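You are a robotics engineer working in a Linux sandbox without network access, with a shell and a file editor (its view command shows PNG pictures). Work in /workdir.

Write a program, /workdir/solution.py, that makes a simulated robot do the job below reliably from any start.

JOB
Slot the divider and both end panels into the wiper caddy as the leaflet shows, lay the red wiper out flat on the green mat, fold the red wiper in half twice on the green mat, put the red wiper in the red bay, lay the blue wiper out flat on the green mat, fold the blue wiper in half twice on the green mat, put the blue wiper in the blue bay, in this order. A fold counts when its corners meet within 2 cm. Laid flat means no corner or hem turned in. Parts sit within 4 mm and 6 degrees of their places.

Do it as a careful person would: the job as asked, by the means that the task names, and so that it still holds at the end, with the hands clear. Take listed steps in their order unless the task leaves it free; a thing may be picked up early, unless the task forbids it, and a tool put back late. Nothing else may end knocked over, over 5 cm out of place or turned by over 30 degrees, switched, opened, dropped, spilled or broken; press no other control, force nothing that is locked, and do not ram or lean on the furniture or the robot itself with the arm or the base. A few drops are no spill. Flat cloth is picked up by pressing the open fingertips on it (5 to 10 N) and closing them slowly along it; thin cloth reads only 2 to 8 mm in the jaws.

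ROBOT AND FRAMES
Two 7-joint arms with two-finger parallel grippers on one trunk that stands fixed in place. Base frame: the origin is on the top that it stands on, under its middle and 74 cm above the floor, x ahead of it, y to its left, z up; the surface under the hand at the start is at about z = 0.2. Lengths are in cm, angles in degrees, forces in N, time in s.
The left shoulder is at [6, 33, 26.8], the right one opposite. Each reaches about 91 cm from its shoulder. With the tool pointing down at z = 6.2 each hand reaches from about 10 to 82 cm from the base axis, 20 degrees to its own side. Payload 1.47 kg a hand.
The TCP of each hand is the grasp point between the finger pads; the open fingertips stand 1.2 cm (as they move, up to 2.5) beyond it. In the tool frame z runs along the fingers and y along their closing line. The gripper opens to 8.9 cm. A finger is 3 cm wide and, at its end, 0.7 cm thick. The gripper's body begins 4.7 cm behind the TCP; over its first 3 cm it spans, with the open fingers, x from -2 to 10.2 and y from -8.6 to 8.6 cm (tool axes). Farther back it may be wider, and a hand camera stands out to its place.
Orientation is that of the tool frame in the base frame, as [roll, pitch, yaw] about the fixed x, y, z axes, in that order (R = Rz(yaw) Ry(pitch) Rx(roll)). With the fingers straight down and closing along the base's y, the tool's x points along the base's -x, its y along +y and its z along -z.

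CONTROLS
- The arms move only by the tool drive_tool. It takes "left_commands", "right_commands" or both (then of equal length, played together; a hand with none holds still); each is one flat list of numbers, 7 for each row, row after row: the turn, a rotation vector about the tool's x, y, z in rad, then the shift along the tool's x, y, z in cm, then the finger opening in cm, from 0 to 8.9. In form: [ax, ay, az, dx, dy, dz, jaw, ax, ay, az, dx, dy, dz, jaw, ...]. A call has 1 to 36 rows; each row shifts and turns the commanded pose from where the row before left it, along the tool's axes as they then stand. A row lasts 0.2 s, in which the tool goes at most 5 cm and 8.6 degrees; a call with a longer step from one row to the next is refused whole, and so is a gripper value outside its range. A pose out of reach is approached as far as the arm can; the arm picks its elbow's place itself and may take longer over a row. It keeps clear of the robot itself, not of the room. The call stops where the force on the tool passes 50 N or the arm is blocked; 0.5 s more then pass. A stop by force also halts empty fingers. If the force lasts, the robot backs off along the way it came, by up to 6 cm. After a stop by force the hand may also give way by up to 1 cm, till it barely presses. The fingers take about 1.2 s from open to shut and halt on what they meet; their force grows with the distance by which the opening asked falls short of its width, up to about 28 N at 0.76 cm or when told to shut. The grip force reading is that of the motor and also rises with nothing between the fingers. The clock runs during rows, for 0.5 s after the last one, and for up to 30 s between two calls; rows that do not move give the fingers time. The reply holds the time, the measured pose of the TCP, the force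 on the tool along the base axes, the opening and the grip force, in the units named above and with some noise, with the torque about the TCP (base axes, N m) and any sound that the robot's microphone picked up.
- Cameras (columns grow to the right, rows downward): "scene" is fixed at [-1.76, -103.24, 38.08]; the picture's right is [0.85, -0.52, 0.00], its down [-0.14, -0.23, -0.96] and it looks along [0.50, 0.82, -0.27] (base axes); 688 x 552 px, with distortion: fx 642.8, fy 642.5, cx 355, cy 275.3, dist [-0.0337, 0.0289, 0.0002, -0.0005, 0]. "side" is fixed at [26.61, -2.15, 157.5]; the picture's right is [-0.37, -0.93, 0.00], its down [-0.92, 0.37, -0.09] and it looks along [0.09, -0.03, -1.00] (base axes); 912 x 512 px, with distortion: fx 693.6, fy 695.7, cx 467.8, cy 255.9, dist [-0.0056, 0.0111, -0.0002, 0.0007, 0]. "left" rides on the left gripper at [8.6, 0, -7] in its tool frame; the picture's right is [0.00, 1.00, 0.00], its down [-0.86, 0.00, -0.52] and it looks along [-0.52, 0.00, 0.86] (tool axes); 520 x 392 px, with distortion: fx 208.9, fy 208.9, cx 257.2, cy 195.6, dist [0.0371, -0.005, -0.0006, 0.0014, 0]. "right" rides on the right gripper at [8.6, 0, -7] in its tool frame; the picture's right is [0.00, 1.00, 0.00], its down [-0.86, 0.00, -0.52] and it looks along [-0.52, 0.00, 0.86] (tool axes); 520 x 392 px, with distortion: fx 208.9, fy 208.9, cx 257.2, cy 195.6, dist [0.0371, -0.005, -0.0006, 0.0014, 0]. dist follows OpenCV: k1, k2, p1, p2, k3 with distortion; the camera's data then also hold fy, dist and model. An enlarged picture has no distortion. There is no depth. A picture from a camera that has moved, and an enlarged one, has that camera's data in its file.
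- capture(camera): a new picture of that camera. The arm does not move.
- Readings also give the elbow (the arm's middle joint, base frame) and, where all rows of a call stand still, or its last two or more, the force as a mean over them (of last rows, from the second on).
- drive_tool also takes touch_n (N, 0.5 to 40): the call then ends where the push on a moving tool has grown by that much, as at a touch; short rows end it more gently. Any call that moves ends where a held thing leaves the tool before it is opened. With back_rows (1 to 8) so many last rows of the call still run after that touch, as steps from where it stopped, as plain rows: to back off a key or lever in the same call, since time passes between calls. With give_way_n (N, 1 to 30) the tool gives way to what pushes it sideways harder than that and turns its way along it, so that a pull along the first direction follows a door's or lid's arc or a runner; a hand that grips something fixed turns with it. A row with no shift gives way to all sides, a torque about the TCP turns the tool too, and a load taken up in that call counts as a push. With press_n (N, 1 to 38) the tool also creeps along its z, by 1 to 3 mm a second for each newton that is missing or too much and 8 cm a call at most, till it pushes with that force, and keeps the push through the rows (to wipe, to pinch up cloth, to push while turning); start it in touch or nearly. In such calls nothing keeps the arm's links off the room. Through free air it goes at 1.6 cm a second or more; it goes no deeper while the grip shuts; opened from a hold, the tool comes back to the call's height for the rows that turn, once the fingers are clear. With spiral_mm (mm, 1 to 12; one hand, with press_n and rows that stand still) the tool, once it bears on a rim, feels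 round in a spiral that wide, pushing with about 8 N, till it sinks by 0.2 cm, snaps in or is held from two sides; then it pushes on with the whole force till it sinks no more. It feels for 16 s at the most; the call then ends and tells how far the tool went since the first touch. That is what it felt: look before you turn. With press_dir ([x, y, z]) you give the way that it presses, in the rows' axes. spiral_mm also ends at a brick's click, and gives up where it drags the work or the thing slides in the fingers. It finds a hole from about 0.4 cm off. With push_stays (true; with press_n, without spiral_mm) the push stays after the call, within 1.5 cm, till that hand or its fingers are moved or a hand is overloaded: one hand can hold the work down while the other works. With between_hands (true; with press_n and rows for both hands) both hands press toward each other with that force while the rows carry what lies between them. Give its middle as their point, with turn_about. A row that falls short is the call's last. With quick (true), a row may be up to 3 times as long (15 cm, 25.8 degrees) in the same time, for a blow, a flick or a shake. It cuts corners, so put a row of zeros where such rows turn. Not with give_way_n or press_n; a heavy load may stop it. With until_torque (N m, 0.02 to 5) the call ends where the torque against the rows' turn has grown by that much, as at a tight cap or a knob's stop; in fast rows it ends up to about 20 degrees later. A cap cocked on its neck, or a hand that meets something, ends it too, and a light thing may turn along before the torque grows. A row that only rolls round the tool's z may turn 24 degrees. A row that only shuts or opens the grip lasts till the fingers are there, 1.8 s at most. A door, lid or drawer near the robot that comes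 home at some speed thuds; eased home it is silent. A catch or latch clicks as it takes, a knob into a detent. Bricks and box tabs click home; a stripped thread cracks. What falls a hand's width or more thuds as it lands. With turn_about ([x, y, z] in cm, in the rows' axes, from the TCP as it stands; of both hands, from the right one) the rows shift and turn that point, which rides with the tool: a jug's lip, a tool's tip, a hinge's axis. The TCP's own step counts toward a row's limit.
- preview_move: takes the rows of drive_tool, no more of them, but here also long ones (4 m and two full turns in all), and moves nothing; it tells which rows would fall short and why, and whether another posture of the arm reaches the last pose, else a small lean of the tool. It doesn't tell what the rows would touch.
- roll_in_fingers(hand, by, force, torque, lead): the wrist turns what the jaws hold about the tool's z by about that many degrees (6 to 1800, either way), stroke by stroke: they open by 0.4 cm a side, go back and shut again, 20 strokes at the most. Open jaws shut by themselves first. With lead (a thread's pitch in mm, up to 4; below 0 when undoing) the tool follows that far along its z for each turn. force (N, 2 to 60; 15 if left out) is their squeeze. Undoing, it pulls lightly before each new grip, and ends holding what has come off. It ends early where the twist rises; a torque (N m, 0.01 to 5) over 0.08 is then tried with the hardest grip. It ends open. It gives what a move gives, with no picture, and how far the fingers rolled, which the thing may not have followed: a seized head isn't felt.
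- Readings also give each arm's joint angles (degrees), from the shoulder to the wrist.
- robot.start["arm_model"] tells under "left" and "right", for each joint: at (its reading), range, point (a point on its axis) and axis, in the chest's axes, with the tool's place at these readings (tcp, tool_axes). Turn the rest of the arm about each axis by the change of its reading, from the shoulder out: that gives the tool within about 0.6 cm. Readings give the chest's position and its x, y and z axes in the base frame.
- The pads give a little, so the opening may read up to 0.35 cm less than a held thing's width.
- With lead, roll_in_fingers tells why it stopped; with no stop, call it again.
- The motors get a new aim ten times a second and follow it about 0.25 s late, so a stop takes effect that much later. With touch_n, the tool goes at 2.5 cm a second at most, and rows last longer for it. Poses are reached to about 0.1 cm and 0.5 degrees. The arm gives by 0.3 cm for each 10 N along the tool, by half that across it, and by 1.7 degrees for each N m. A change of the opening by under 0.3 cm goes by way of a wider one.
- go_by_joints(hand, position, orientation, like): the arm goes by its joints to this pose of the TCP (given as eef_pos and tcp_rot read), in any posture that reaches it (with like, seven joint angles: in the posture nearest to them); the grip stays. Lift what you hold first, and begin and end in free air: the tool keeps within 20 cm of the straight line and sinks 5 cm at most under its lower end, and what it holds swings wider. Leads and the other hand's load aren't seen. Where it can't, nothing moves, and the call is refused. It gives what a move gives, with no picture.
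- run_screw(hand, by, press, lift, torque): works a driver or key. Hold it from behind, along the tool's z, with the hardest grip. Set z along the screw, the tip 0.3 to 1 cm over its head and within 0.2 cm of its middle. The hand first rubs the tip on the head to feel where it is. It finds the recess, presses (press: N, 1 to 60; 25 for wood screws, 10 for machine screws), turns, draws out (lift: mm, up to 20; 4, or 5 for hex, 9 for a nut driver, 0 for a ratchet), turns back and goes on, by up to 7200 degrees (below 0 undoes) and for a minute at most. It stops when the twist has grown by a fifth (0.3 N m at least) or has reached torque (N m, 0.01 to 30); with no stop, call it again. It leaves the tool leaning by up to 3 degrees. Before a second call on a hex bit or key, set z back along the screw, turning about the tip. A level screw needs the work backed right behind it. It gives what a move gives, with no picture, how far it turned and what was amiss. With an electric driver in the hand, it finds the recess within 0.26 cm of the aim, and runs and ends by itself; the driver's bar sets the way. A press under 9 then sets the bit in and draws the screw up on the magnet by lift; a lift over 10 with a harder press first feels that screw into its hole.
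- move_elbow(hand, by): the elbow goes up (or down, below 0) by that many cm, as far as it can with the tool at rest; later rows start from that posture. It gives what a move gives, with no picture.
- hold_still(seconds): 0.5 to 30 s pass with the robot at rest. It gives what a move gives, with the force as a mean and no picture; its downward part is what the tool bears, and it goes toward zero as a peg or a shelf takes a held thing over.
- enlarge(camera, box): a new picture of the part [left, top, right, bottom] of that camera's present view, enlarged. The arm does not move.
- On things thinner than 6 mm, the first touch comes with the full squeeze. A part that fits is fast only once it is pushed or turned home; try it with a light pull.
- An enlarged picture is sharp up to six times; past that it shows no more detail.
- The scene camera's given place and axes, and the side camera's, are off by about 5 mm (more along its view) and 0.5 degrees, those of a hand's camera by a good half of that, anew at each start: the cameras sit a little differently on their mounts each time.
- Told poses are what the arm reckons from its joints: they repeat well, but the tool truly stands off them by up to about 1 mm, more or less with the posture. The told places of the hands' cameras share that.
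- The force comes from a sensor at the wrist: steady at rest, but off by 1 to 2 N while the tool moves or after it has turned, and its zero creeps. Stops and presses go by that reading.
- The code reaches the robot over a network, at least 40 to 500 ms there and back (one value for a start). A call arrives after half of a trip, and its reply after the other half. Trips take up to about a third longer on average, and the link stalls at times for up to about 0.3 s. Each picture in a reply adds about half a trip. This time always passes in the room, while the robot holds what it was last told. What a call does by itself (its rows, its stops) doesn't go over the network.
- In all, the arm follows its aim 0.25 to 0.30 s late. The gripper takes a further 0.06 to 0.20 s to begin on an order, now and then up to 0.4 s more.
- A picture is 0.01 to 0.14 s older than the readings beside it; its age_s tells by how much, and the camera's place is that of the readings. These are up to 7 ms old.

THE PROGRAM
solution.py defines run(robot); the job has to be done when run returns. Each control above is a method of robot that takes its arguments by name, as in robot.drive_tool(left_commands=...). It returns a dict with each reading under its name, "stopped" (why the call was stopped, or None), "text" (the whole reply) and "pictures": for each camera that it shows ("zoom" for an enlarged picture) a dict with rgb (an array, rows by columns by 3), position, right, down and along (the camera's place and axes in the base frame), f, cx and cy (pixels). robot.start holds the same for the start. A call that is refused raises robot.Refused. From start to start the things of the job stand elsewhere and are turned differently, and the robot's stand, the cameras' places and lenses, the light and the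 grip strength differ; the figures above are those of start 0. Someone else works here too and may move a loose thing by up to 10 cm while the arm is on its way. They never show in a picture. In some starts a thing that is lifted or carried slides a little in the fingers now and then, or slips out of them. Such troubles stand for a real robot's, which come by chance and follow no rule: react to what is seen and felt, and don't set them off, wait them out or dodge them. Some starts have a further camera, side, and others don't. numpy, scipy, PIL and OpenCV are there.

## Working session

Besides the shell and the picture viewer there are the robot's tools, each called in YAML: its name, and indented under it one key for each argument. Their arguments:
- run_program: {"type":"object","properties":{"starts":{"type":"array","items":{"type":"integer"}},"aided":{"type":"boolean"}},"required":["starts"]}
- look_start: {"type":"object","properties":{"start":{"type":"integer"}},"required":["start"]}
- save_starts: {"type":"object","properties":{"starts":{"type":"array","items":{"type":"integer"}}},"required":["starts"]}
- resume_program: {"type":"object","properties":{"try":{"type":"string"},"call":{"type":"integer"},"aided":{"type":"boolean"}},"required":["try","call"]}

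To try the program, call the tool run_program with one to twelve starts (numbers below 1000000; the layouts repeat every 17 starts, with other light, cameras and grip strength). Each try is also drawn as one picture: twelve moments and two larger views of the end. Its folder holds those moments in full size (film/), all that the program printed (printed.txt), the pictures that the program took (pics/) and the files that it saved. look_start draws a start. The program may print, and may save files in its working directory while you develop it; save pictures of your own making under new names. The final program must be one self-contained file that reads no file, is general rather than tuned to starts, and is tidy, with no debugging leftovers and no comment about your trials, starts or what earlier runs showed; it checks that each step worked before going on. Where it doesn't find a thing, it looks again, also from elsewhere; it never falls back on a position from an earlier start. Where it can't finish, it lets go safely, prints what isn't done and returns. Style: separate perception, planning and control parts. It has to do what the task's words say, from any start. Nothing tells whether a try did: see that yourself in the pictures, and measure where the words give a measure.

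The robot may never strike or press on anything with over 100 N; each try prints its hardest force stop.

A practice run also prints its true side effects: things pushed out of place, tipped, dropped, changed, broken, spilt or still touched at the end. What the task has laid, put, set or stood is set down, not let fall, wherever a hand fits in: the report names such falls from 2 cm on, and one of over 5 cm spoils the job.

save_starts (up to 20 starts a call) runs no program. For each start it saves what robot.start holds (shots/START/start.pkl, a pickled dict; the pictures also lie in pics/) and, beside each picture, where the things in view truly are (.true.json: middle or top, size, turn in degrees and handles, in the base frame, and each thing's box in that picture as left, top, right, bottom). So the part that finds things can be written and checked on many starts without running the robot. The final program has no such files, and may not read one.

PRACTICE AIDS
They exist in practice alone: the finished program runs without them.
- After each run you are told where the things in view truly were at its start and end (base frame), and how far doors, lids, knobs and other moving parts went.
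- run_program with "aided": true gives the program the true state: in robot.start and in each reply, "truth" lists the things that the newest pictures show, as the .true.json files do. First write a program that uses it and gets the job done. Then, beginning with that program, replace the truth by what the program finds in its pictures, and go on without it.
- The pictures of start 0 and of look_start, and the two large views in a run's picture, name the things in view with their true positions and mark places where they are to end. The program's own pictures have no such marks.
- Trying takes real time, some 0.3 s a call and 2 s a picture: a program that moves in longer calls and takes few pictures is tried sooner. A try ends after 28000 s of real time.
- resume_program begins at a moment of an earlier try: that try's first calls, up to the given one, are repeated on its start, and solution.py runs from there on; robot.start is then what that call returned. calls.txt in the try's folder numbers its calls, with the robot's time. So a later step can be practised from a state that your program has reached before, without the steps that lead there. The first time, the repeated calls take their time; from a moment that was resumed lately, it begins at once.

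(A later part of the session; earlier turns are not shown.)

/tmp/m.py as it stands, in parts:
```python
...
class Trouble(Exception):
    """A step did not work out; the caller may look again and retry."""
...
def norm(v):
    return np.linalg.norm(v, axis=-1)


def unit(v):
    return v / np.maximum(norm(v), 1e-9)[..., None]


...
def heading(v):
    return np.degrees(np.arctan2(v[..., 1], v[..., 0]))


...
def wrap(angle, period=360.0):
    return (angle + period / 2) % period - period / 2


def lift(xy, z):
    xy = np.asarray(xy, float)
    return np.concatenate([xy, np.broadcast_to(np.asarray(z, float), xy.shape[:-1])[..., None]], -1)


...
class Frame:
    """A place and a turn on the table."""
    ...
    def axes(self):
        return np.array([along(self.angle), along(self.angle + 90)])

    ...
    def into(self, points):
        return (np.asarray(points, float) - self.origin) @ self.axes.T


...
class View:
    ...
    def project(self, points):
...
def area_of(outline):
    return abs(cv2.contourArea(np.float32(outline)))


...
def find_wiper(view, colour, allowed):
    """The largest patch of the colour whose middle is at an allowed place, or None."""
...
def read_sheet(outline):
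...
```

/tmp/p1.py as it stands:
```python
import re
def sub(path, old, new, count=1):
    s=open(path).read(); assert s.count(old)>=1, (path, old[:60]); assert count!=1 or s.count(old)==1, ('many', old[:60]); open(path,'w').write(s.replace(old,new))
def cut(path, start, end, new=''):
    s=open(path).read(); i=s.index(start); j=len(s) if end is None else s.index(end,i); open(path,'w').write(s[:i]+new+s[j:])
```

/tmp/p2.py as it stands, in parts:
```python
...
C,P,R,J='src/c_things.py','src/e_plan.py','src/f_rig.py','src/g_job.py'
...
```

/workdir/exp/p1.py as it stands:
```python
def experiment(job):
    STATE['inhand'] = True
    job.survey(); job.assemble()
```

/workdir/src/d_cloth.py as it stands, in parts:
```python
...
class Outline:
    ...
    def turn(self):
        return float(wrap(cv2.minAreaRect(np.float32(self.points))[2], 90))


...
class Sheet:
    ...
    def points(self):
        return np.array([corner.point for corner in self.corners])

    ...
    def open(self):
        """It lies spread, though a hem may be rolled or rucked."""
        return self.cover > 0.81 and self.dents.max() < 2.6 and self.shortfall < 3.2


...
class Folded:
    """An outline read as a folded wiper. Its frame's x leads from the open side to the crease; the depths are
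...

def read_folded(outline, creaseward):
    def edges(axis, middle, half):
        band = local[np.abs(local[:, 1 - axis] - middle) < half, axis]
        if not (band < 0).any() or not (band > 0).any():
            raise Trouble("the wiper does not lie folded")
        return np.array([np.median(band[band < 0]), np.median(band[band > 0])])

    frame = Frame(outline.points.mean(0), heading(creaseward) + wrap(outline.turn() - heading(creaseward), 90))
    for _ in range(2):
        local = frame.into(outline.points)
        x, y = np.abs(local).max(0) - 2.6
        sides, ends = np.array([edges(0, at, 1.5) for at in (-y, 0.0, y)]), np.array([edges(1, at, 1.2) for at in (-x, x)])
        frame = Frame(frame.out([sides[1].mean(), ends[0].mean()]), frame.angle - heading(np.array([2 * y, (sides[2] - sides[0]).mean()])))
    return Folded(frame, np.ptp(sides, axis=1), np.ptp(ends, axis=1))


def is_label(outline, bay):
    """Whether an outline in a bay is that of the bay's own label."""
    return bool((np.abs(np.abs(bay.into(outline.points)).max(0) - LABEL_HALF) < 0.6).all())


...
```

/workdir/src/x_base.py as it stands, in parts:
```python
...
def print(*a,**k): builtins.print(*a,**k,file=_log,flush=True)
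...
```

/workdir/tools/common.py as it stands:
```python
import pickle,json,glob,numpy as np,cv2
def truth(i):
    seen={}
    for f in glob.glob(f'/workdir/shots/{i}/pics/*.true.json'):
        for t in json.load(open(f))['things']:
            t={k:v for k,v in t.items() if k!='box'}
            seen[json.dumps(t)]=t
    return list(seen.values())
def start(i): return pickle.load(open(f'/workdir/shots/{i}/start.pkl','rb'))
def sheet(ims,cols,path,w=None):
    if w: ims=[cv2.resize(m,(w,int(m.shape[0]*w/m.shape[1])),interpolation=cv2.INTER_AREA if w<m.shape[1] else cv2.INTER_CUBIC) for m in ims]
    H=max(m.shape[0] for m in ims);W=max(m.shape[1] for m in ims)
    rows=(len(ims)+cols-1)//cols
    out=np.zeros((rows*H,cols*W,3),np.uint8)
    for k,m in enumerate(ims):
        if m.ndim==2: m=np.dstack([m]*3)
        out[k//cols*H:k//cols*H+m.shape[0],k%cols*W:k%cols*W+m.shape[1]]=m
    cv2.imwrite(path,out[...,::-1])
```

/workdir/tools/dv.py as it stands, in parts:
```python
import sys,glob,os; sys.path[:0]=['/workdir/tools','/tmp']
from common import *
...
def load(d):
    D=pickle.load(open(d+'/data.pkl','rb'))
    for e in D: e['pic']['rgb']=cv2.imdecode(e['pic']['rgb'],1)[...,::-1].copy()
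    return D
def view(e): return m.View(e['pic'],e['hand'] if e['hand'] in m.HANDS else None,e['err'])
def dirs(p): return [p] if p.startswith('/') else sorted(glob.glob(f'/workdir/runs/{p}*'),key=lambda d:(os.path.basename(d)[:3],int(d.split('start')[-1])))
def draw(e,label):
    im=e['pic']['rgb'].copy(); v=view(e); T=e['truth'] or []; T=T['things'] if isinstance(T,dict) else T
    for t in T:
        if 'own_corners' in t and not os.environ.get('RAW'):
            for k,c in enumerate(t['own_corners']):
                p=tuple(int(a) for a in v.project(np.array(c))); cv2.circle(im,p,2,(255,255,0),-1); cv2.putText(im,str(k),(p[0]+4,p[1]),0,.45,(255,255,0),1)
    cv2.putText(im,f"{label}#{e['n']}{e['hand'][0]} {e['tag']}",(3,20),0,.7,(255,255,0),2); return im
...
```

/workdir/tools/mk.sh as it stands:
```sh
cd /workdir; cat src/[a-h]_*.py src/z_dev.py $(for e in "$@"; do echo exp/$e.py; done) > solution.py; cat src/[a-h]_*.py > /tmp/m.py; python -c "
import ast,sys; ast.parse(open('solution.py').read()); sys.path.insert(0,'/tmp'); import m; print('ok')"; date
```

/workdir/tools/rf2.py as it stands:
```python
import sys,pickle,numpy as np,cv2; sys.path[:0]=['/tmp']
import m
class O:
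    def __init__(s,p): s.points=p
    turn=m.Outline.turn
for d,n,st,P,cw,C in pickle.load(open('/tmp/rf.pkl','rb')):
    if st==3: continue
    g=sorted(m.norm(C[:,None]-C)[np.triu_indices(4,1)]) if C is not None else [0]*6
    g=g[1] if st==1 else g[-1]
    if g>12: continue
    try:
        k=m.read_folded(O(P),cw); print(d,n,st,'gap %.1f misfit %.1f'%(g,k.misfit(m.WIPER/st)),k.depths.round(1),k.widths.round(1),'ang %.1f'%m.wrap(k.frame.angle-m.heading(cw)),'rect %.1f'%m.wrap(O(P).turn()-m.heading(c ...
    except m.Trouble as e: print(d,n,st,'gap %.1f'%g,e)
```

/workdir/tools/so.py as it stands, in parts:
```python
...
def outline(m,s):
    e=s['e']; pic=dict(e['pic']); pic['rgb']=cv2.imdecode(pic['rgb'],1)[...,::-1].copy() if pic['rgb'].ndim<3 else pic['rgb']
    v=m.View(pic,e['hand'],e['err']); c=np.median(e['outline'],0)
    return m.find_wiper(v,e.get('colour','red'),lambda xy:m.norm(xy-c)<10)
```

```bash
cd /workdir; cp -r src old/src_046; cat > /tmp/e1.py <<'E'
exec(open('/tmp/p1.py').read())
cut('src/d_cloth.py','def read_folded(','def is_label(','''def read_folded(outline, creaseward):
    def edges(axis, middle, half):
        band = local[(np.abs(local[:, 1 - axis] - middle) < half) & (np.abs(course @ frame.axes[axis]) < 0.7), axis]
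        if not (band < 0).any() or not (band > 0).any():
            raise Trouble("the wiper does not lie folded")
        return np.array([np.median(band[band < 0]), np.median(band[band > 0])])

    course = unit(np.roll(outline.points, -2, 0) - np.roll(outline.points, 2, 0))
    frame = Frame(outline.middle, heading(creaseward) + wrap(outline.turn() - heading(creaseward), 90))
    for _ in range(2):
        local = frame.into(outline.points)
        local -= (local.min(0) + local.max(0)) / 2
        x, y = np.abs(local).max(0) - 2.8
        sides, ends = np.array([edges(0, at, 1.5) for at in (-y, 0.0, y)]), np.array([edges(1, at, 1.4) for at in (-x, x)])
        slant = np.clip(heading(np.array([2 * y, (sides[2] - sides[0]).mean()])), -1.0, 1.0)
        frame = Frame(outline.points[0] + ([sides[1].mean(), ends[0].mean()] - local[0]) @ frame.axes, frame.angle - slant)
    return Folded(frame, np.ptp(sides, axis=1), np.ptp(ends, axis=1))


''')
E
python /tmp/e1.py; sh tools/mk.sh; sed -i 's/def __init__(s,p): s.points=p/def __init__(s,p): s.points=p; s.middle=(p.min(0)+p.max(0))\/2/' tools/rf2.py; python tools/rf2.py > /tmp/rf_new.txt; awk '$3==2' /tmp/rf_new.txt; paste <(awk '$3==1' /tmp/rf_old.txt | cut -c1-100) <(awk '$3==1' /tmp/rf_new.txt | cut -d' ' -f6-)
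```

```text
ok
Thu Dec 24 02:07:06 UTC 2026
041_start0 37 2 gap 2.8 misfit 2.6 [14.9 14.5 14. ] [14.9 13.6] ang 1.3 rect 1.3
041_start1 69 2 gap 3.1 misfit 0.9 [14.  14.  13.6] [14.3 13.5] ang 1.6 rect 2.6
041_start3 66 2 gap 1.5 misfit 1.5 [14.1 14.1 14.3] [14.3 14.1] ang 2.0 rect 2.5
041_start4 38 2 gap 3.1 misfit 2.7 [14.2 14.9 14.8] [14.8 13.8] ang 0.3 rect 1.6
041_start5 59 2 gap 6.3 misfit 1.6 [13.8 14.3 13.4] [14.2 13.4] ang 2.2 rect 0.4
041_start9 52 2 gap 3.6 misfit 2.0 [13.3 14.5 14.5] [14.  13.5] ang -7.3 rect -5.3
044_start13 6 2 gap 1.6 misfit 1.4 [14.2 14.1 14.1] [15.  13.8] ang 3.8 rect 3.9
044_start13 11 2 gap 4.6 misfit 2.4 [14.5 14.8 14.1] [13.9 13.8] ang -1.9 rect -1.7
044_start13 16 2 gap 6.9 misfit 3.1 [12.  13.9 13.9] [11.2 11.8] ang -7.4 rect -9.4
046_start1 44 2 gap 2.7 misfit 1.5 [14.3 14.2 13.7] [13.7 13.8] ang 3.8 rect 4.4
046_start2 33 2 gap 1.3 misfit 0.8 [13.  13.8 14. ] [14.5 13.9] ang -0.9 rect 1.1
046_start3 43 2 gap 1.2 misfit 1.1 [14.  14.  14.1] [14.4 13.9] ang 1.1 rect 1.3
046_start3 80 2 gap 1.5 misfit 0.9 [13.2 13.7 14. ] [14.1 13.6] ang 0.9 rect 2.9
046_start4 33 2 gap 1.1 misfit 1.1 [14.1 13.8 14. ] [14.1 13.8] ang -1.5 rect -2.0
046_start4 71 2 gap 2.5 misfit 0.9 [13.4 13.7 14. ] [13.9 13.6] ang -1.9 rect -2.4
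046_start7 79 2 gap 1.2 misfit 1.7 [14.1 14.3 14.4] [13.9 13.6] ang -0.3 rect 0.9
046_start8 40 2 gap 2.6 misfit 1.2 [13.3 14.1 14. ] [14.  13.9] ang -2.4 rect -0.7
046_start15 49 2 gap 2.4 misfit 0.8 [13.9 13.9 13.3] [14.5 13.8] ang 1.5 rect 0.6
046_start15 78 2 gap 1.6 misfit 1.4 [14.1 14.2 14.2] [14.6 13.8] ang 0.3 rect 0.7
041_start0 32 1 gap 1.6 misfit 0.4 [13.8 13.8 13.8] [27.8 27.6] ang -0.8 rect -0.8	misfit 0.5 [13.8 13.8 13.8] [27.8 27.6] ang -0.8 rect -0.8
041_start1 46 1 gap 3.0 misfit 4.2 [15.  13.7 13.8] [24.4 27.8] ang -0.6 rect -1.4	misfit 2.8 [14.9 13.7 13.8] [28.  27.8] ang -0.8 rect -1.4
041_start1 64 1 gap 1.4 misfit 0.6 [13.8 13.8 13.6] [28.  27.9] ang -0.6 rect -0.2	misfit 0.6 [13.8 13.8 13.6] [28.  27.8] ang -0.6 rect -0.2
041_start3 33 1 gap 0.5 misfit 0.9 [14.  13.8 13.9] [27.8 27.8] ang -0.5 rect -0.3	misfit 0.9 [14.  13.8 14. ] [27.7 27.8] ang -0.4 rect -0.3
041_start3 51 1 gap 1.3 misfit 0.6 [13.9 13.8 13.5] [28.  27.8] ang 0.9 rect 1.3	misfit 0.6 [13.9 13.8 13.5] [28.  27.8] ang 0.9 rect 1.3
041_start3 63 1 gap 0.6 misfit 0.8 [13.9 13.9 13.9] [27.9 28. ] ang 0.9 rect 0.9	misfit 0.8 [13.9 13.9 13.9] [27.9 28. ] ang 0.9 rect 0.9
041_start4 33 1 gap 0.8 misfit 0.8 [13.9 13.7 13.8] [27.5 26.9] ang 0.5 rect 0.7	misfit 0.8 [13.9 13.7 13.8] [27.5 26.9] ang 0.5 rect 0.7
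041_start4 59 1 gap 1.8 misfit 1.1 [13.7 13.8 14.1] [27.7 27.6] ang -0.7 rect -1.0	misfit 1.1 [13.7 13.8 14.1] [27.7 27.6] ang -0.8 rect -1.0
041_start4 69 1 gap 3.7 misfit 3.2 [12.2 14.  15.1] [25.5 27.8] ang -0.8 rect 1.8	misfit 3.2 [13.9 14.  15.1] [27.9 27.9] ang 1.1 rect 1.8
041_start5 52 1 gap 1.9 misfit 0.7 [13.8 13.4 13.9] [28.  27.6] ang -0.1 rect -0.1	misfit 0.7 [13.8 13.4 13.9] [27.9 27.6] ang -0.1 rect -0.1
041_start7 45 1 gap 1.9 misfit 0.6 [13.7 13.6 13.9] [27.9 27.4] ang 0.0 rect -0.0	misfit 0.7 [13.7 13.6 13.9] [27.8 27.4] ang 0.0 rect -0.0
041_start7 53 1 gap 1.1 misfit 0.8 [13.8 14.  13.9] [27.7 27.4] ang 0.7 rect 0.3	misfit 0.8 [13.9 14.  13.9] [27.7 27.4] ang 0.6 rect 0.3
041_start9 33 1 gap 0.9 misfit 0.6 [13.8 13.8 13.8] [27.9 27.8] ang -0.2 rect -0.0	misfit 0.6 [13.8 13.8 13.8] [27.9 27.8] ang -0.2 rect -0.0
041_start9 45 1 gap 0.8 misfit 0.6 [13.8 13.8 13.7] [27.9 27.6] ang -0.3 rect -0.1	misfit 0.6 [13.8 13.8 13.7] [27.8 27.6] ang -0.4 rect -0.1
041_start12 30 1 gap 1.7 misfit 0.8 [13.1 13.9 13.7] [28.3 27.9] ang -0.4 rect -0.3	misfit 0.8 [13.2 13.9 13.8] [28.3 28. ] ang -0.3 rect -0.3
041_start12 51 1 gap 1.6 misfit 0.5 [13.4 13.7 13.8] [27.6 27.4] ang -0.9 rect -0.8	misfit 0.6 [13.5 13.7 13.8] [27.6 27.4] ang -0.7 rect -0.8
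046_start1 41 1 gap 0.6 misfit 0.8 [13.8 13.6 13.7] [28.3 28. ] ang 0.3 rect 0.5	misfit 0.8 [13.8 13.6 13.7] [28.3 28. ] ang 0.3 rect 0.5
046_start2 30 1 gap 0.8 misfit 0.8 [13.7 13.5 13.9] [28.3 27.3] ang -1.0 rect -1.3	misfit 0.8 [13.7 13.5 13.9] [28.3 27.3] ang -1.0 rect -1.3
046_start3 40 1 gap 1.6 misfit 0.7 [13.9 13.8 13.6] [28.  27.6] ang 0.9 rect 1.2	misfit 0.7 [13.9 13.8 13.6] [28.1 27.6] ang 0.9 rect 1.2
046_start3 77 1 gap 1.2 misfit 0.6 [13.9 13.8 13.9] [27.8 27.7] ang 0.1 rect 0.1	misfit 0.6 [13.9 13.8 13.9] [27.8 27.6] ang 0.1 rect 0.1
046_start4 30 1 gap 0.5 misfit 0.8 [13.9 13.7 13.9] [28.2 27.6] ang -0.7 rect -0.3	misfit 0.8 [14.  13.7 13.9] [28.1 27.6] ang -0.7 rect -0.3
046_start4 68 1 gap 1.0 misfit 0.3 [13.7 13.3 13.6] [27.5 27.3] ang -1.1 rect -0.9	misfit 0.2 [13.6 13.3 13.7] [27.5 27.3] ang -1.2 rect -0.9
046_start7 57 1 gap 0.5 misfit 0.7 [13.9 13.9 13.7] [27.9 27.8] ang 0.4 rect 0.4	misfit 0.7 [13.8 13.9 13.8] [27.8 27.8] ang 0.4 rect 0.4
046_start7 76 1 gap 0.7 misfit 0.7 [13.8 13.8 13.9] [28. 28.] ang -0.1 rect -0.2	misfit 0.7 [13.8 13.8 13.9] [28. 28.] ang -0.1 rect -0.2
046_start8 37 1 gap 1.7 misfit 0.7 [13.  13.6 13.8] [28.2 27.9] ang 0.5 rect -0.5	misfit 1.0 [13.1 13.6 13.8] [28.5 27.9] ang 0.5 rect -0.5
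046_start14 45 1 gap 0.7 misfit 0.8 [13.9 13.7 13.7] [27.4 27.7] ang 0.7 rect 1.0	misfit 0.8 [14.  13.7 13.6] [27.4 27.7] ang 0.7 rect 1.0
046_start15 46 1 gap 1.4 misfit 0.5 [13.8 13.7 13.8] [27.8 27.2] ang -0.7 rect -0.6	misfit 0.6 [13.8 13.8 13.8] [27.8 27.2] ang -0.7 rect -0.6
046_start15 75 1 gap 1.7 misfit 0.3 [13.7 13.5 13.7] [27.7 27.4] ang -0.3 rect -0.3	misfit 0.3 [13.7 13.5 13.7] [27.7 27.4] ang -0.3 rect -0.3
```

```bash
cd /workdir; python tools/fv.py 4 400 046_start1:44 046_start15:49,78 046_start4:71,33 046_start8:40 046_start2:33 046_start3:43,80 046_start7:79 041_start5:59 041_start1:69
```

```text
(no output)
```

View /workdir/v/a.png

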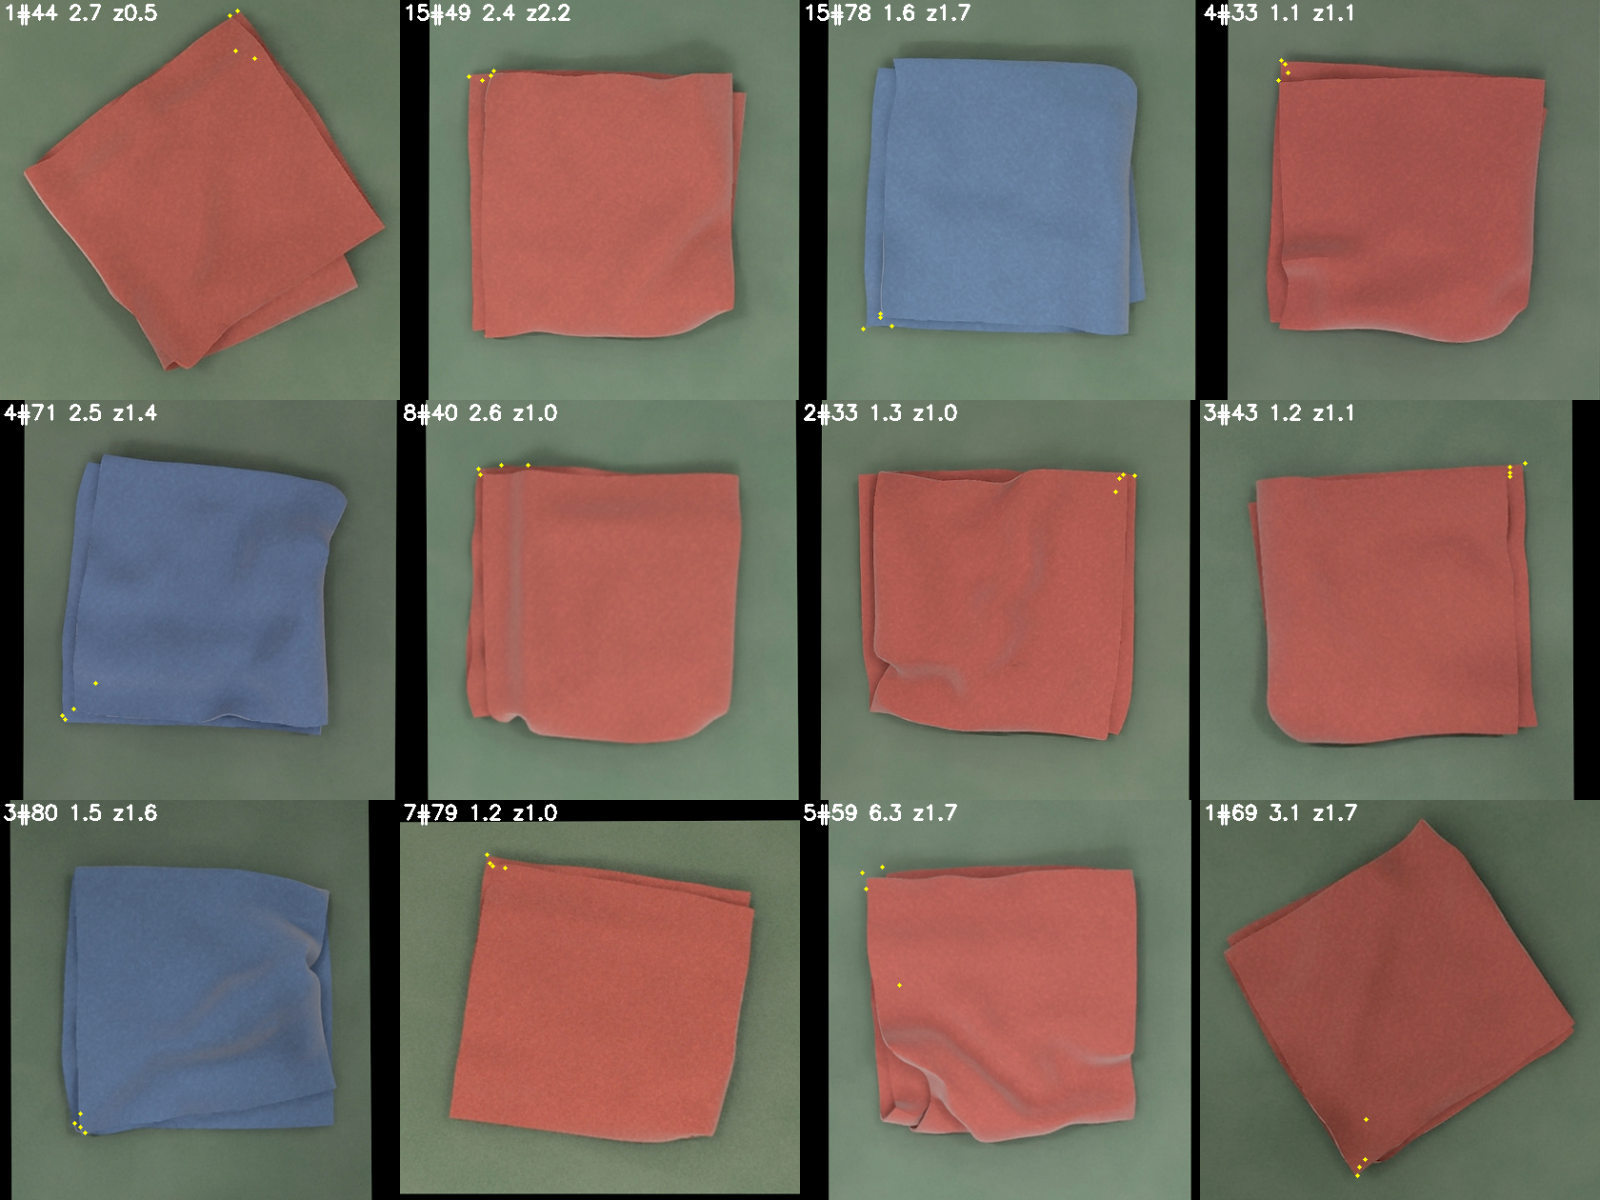

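```bash
cd /workdir; for s in 2 3 4 7 8 15; do echo "== $s"; grep -E -A1 "peek swept|folded2|  tow|RESULT" runs/046_start$s/log.txt | grep -E "peek swept|folded2|  tow|RESULT" | sed -E 's/misfit.*true/true/; s/open [0-9.]+ top.*//' | cut -c1-200; done; grep "folded2" runs/046_start1/log.txt runs/041_start5/log.txt runs/041_start1/log.txt | tail -5 | sed -E 's/misfit.*true/true/'
```

```text
== 2
 535.6   folded2 #33 true [[-6.8, 6.3, 1.0], [-6.9, 6.9, 0.9], [-6.7, 6.2, 0.4], [-6.0, 6.1, 0.3]] GAPS [0.6, 0.6, 0.7, 0.9, 1.1, 1.3]
 569.7    peek swept #37 TRUE [[39.7, 8.8, 1.0], [40.0, 8.6, 0.8], [39.9, 9.3, 0.3], [39.0, 9.6, 0.3]] 
 575.0   tow GAPS [0.8, 0.8, 1.1, 1.3, 1.5, 1.6]
 578.2   tow GAPS [0.6, 0.9, 1.2, 1.2, 1.3, 1.5]
 583.3   tow GAPS [0.3, 1.2, 1.4, 1.4, 1.8, 1.9]
 593.2   bay_content RESULT bay #41 [15.1, 15.2] [7.6, 8.7] GAPS [0.3, 1.2, 1.4, 1.5, 1.8, 1.9] TRUE [[39.9, -11.8, 1.5], [39.3, -10.5, 2.0], [38.7, -10.5, 1.0], [38.7, -10.5, 0.7]] 
== 3
 645.4   folded2 #43 true [[-6.5, 6.6, 0.3], [-6.9, 6.5, 1.1], [-7.1, 7.3, 1.0], [-6.7, 6.6, 0.4]] GAPS [0.2, 0.7, 0.8, 0.9, 1.0, 1.2]
 666.0    peek swept #47 TRUE [[40.6, -5.7, 0.3], [41.2, -5.5, 1.1], [41.5, -6.4, 1.0], [40.9, -5.7, 0.3]] 
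 672.0   tow GAPS [0.8, 0.8, 0.9, 0.9, 1.2, 1.4]
 675.3   tow GAPS [0.6, 0.7, 0.8, 1.0, 1.3, 1.5]
 680.4   tow GAPS [0.6, 0.8, 1.0, 1.0, 1.1, 1.1]
 690.4   bay_content RESULT bay #51 [14.2, 15.1] [7.4, 8.7] GAPS [0.7, 0.7, 0.9, 0.9, 1.0, 1.1] TRUE [[38.7, -30.4, 0.8], [38.6, -30.6, 1.5], [38.8, -29.7, 1.5], [38.4, -29.8, 0.7]] 
1174.9   folded2 #80 true [[-6.7, 6.4, 0.4], [-6.7, 5.9, 1.6], [-7.0, 5.7, 1.5], [-6.2, 6.1, 0.3]] GAPS [0.4, 0.6, 1.3, 1.3, 1.4, 1.5]
1201.9    peek swept #84 TRUE [[33.0, 6.2, 0.4], [33.5, 5.6, 1.8], [33.3, 5.4, 1.8], [34.0, 5.9, 0.3]] 
1207.1   tow GAPS [0.7, 1.0, 1.3, 1.4, 1.5, 1.5]
1210.4   tow GAPS [0.7, 0.9, 1.1, 1.3, 1.4, 1.4]
1215.4   tow GAPS [0.6, 1.3, 1.5, 1.9, 2.5, 2.6]
1225.2   bay_content RESULT bay #88 [15.4, 14.7] [7.8, 7.9] GAPS [0.6, 1.3, 1.5, 1.9, 2.5, 2.6] TRUE [[56.1, -28.2, 0.9], [56.5, -28.7, 2.0], [57.7, -30.1, 1.6], [55.8, -28.7, 0.7]] 
== 4
 544.1   folded2 #33 true [[-6.8, -6.9, 0.8], [-6.6, -6.7, 0.6], [-6.2, -6.6, 0.3], [-5.7, -7.0, 1.1]] GAPS [0.3, 0.5, 0.8, 1.0, 1.1, 1.1]
 576.6    peek swept #37 TRUE [[36.4, 7.0, 0.8], [36.1, 6.8, 0.6], [35.5, 6.8, 0.3], [35.4, 7.0, 0.9]] 
 581.8   tow GAPS [0.5, 0.5, 0.7, 0.8, 1.1, 1.1]
 585.0   tow GAPS [0.5, 0.7, 0.9, 1.1, 1.3, 1.6]
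 590.7   tow GAPS [0.5, 1.0, 1.1, 1.6, 1.6, 1.9]
 600.5   bay_content RESULT bay #41 [15.4, 14.4] [7.6, 8.4] GAPS [0.4, 0.9, 1.1, 1.5, 1.5, 1.8] TRUE [[21.7, -24.1, 1.4], [21.6, -24.4, 1.1], [21.3, -25.4, 0.7], [21.2, -25.8, 1.5]] 
1146.0   folded2 #71 true [[-7.0, 6.8, 0.3], [-5.1, 5.2, 0.3], [-6.4, 6.1, 1.4], [-7.1, 6.6, 0.5]] GAPS [0.3, 1.3, 1.4, 1.9, 2.5, 2.5]
1179.7    peek swept #75 TRUE [[28.8, 7.9, 0.3], [30.4, 6.1, 0.5], [29.5, 7.2, 1.8], [28.1, 7.6, 0.5]] 
1184.1   tow GAPS [0.5, 1.5, 2.1, 2.3, 2.6, 2.7]
1187.2   tow GAPS [0.4, 1.7, 2.1, 2.1, 2.7, 2.8]
1192.2   tow GAPS [1.0, 2.4, 3.1, 3.4, 3.8, 3.9]
1201.7   bay_content RESULT bay #79 [14.3, 15.0] [7.4, 7.5] GAPS [1.1, 2.4, 3.1, 3.4, 3.8, 4.0] TRUE [[52.5, -23.6, 0.7], [49.9, -25.2, 0.7], [52.4, -27.1, 2.1], [51.5, -23.4, 1.0]] 
== 7
1478.5   folded2 #79 true [[-7.3, 6.9, 0.8], [-6.9, 6.4, 0.7], [-6.3, 6.5, 0.3], [-7.0, 6.5, 1.0]] GAPS [0.3, 0.6, 0.7, 0.7, 1.0, 1.2]
1507.2    peek swept #83 TRUE [[39.6, -8.0, 0.4], [39.0, -8.6, 0.4], [38.8, -9.7, 0.3], [39.1, -8.2, 0.7]] 
1511.2   tow GAPS [0.5, 0.6, 1.0, 1.1, 1.3, 1.8]
1514.5   tow GAPS [0.5, 0.7, 1.0, 1.2, 1.3, 1.9]
1519.6   tow GAPS [0.5, 0.9, 1.1, 1.3, 1.5, 1.6]
1529.3   bay_content RESULT bay #87 [14.2, 15.7] [8.0, 8.7] GAPS [0.5, 0.8, 1.2, 1.4, 1.6, 1.7] TRUE [[33.1, -42.6, 1.4], [32.7, -42.9, 1.3], [33.5, -44.1, 0.7], [33.1, -44.0, 1.4]] 
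== 8
 608.7   folded2 #40 true [[-7.0, -4.4, 0.3], [-6.9, -5.8, 0.3], [-6.6, -7.0, 0.3], [-6.2, -6.8, 1.0]] GAPS [0.8, 1.2, 1.4, 1.4, 2.6, 2.6]
 636.6    peek swept #44 TRUE [[41.3, 3.6, 0.3], [41.2, 4.9, 0.3], [40.4, 6.3, 0.3], [39.9, 6.3, 1.2]] 
 642.8   tow GAPS [0.8, 1.2, 1.4, 1.9, 1.9, 2.1]
 645.9   tow GAPS [0.7, 1.0, 1.4, 1.7, 1.8, 2.0]
 650.9   tow GAPS [1.1, 1.4, 1.4, 2.6, 2.7, 3.8]
 660.5   bay_content RESULT bay #48 [15.3, 15.3] [7.6, 8.2] GAPS [1.1, 1.3, 1.4, 2.7, 2.8, 3.9] TRUE [[26.8, -29.2, 0.8], [26.9, -27.8, 0.7], [25.9, -28.6, 1.0], [25.1, -31.0, 2.0]] 
== 15
 822.6   folded2 #49 true [[-6.8, -7.2, 0.3], [-6.5, -5.8, 2.2], [-6.6, -6.5, 0.3], [-7.1, -5.9, 0.3]] GAPS [0.7, 0.8, 1.3, 2.0, 2.0, 2.4]
 857.4    peek swept #53 TRUE [[40.4, 7.1, 0.7], [40.0, 5.8, 2.2], [40.6, 6.6, 0.3], [41.0, 6.0, 0.3]] 
 862.9   tow GAPS [0.6, 1.3, 1.4, 1.7, 2.2, 2.2]
 866.3   tow GAPS [0.7, 1.2, 1.3, 1.6, 1.6, 1.7]
 871.5   tow GAPS [0.4, 1.4, 1.4, 2.0, 2.5, 2.8]
 881.9   bay_content RESULT bay #57 [15.0, 14.2] [7.9, 8.5] GAPS [0.4, 1.3, 1.3, 1.9, 2.3, 2.6] TRUE [[26.5, -26.1, 1.2], [27.6, -26.2, 2.7], [26.6, -24.9, 0.7], [27.0, -24.9, 0.9]] 
1282.7   folded2 #78 true [[-8.2, 4.3, 0.3], [-8.7, 3.5, 0.3], [-9.2, 4.8, 1.0], [-8.2, 4.1, 1.7]] GAPS [0.9, 1.3, 1.4, 1.4, 1.6, 1.6]
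runs/041_start5/log.txt:1026.3   folded2 #54 true [[-6.2, -13.0, 0.3], [-5.7, -12.0, 0.5], [-5.1, 14.3, 1.9], [-5.5, 13.8, 0.3]] GAPS [1.1, 1.7, 25.8, 26.3, 26.8, 27.3]
runs/041_start5/log.txt:1074.5   folded2 #56 true [[-6.6, -12.6, 0.3], [-6.1, -11.5, 0.5], [-6.3, 12.7, 1.5], [-6.4, 12.7, 0.3]] GAPS [1.2, 1.2, 24.2, 24.2, 25.3, 25.3]
runs/041_start5/log.txt:1136.7   folded2 #59 true [[-6.1, -7.1, 0.8], [-1.1, -5.6, 0.6], [-6.8, -7.0, 1.7], [-7.3, -6.2, 0.3]] GAPS [1.1, 1.5, 1.7, 5.3, 6.0, 6.3]
runs/041_start1/log.txt:1000.8   folded2 #66 true [[-6.7, -12.5, 0.3], [-6.0, 11.7, 1.1], [-6.4, 12.6, 1.1], [-5.9, -12.8, 0.4]] GAPS [0.9, 1.0, 24.2, 24.6, 25.1, 25.5]
runs/041_start1/log.txt:1060.0   folded2 #69 true [[-6.5, -6.9, 0.3], [-5.8, -6.7, 1.3], [-6.5, -7.2, 1.7], [-4.8, -5.0, 0.4]] GAPS [0.9, 1.2, 1.4, 2.2, 2.5, 3.1]
```

```bash
cd /workdir; cat > tools/op.py <<'E'
import sys; sys.path[:0]=['/workdir/tools','/tmp']
from dv import *
ims=[]
for d in dirs('046'):
    for e in load(d):
        if 'outline' not in e or e.get('stage'): continue
        v=view(e); P=e['outline']
        cov=m.area_of(P)/m.WIPER**2
        if cov<.72 or cov>.97: continue
        o=m.find_wiper(v,e['colour'],lambda xy: m.norm(xy-P.mean(0))<10); s=m.read_sheet(o)
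        if s.open: continue
        T=e['truth']; T=T['things'] if isinstance(T,dict) else T; C=np.array([t for t in T if t['name']==e['colour']+' wiper'][0]['own_corners'])
        c=o.middle; S=9; H=19; z=.5
        g=np.stack(np.meshgrid(np.arange(H,-H,-1/S),np.arange(H,-H,-1/S),indexing='ij'),-1)+c
        px=v.project(m.lift(g,z)).astype(np.float32); im=cv2.remap(e['pic']['rgb'],px[...,0],px[...,1],cv2.INTER_CUBIC)
        im=np.uint8(255*(im/255.)**.7)
        for q in C: cv2.circle(im,(int((c[1]+H-q[1])*S),int((c[0]+H-q[0])*S)),3,(255,255,0),-1)
        cv2.putText(im,f"{d.split('start')[1]}#{e['n']} {cov:.2f} d{s.dents.max():.1f} s{s.shortfall:.1f}",(3,16),0,.6,(255,255,255),2); ims.append(im)
print(len(ims)); sheet(ims,6,'/workdir/v/a.png',300)
E
python tools/op.py
```

```text
19
```

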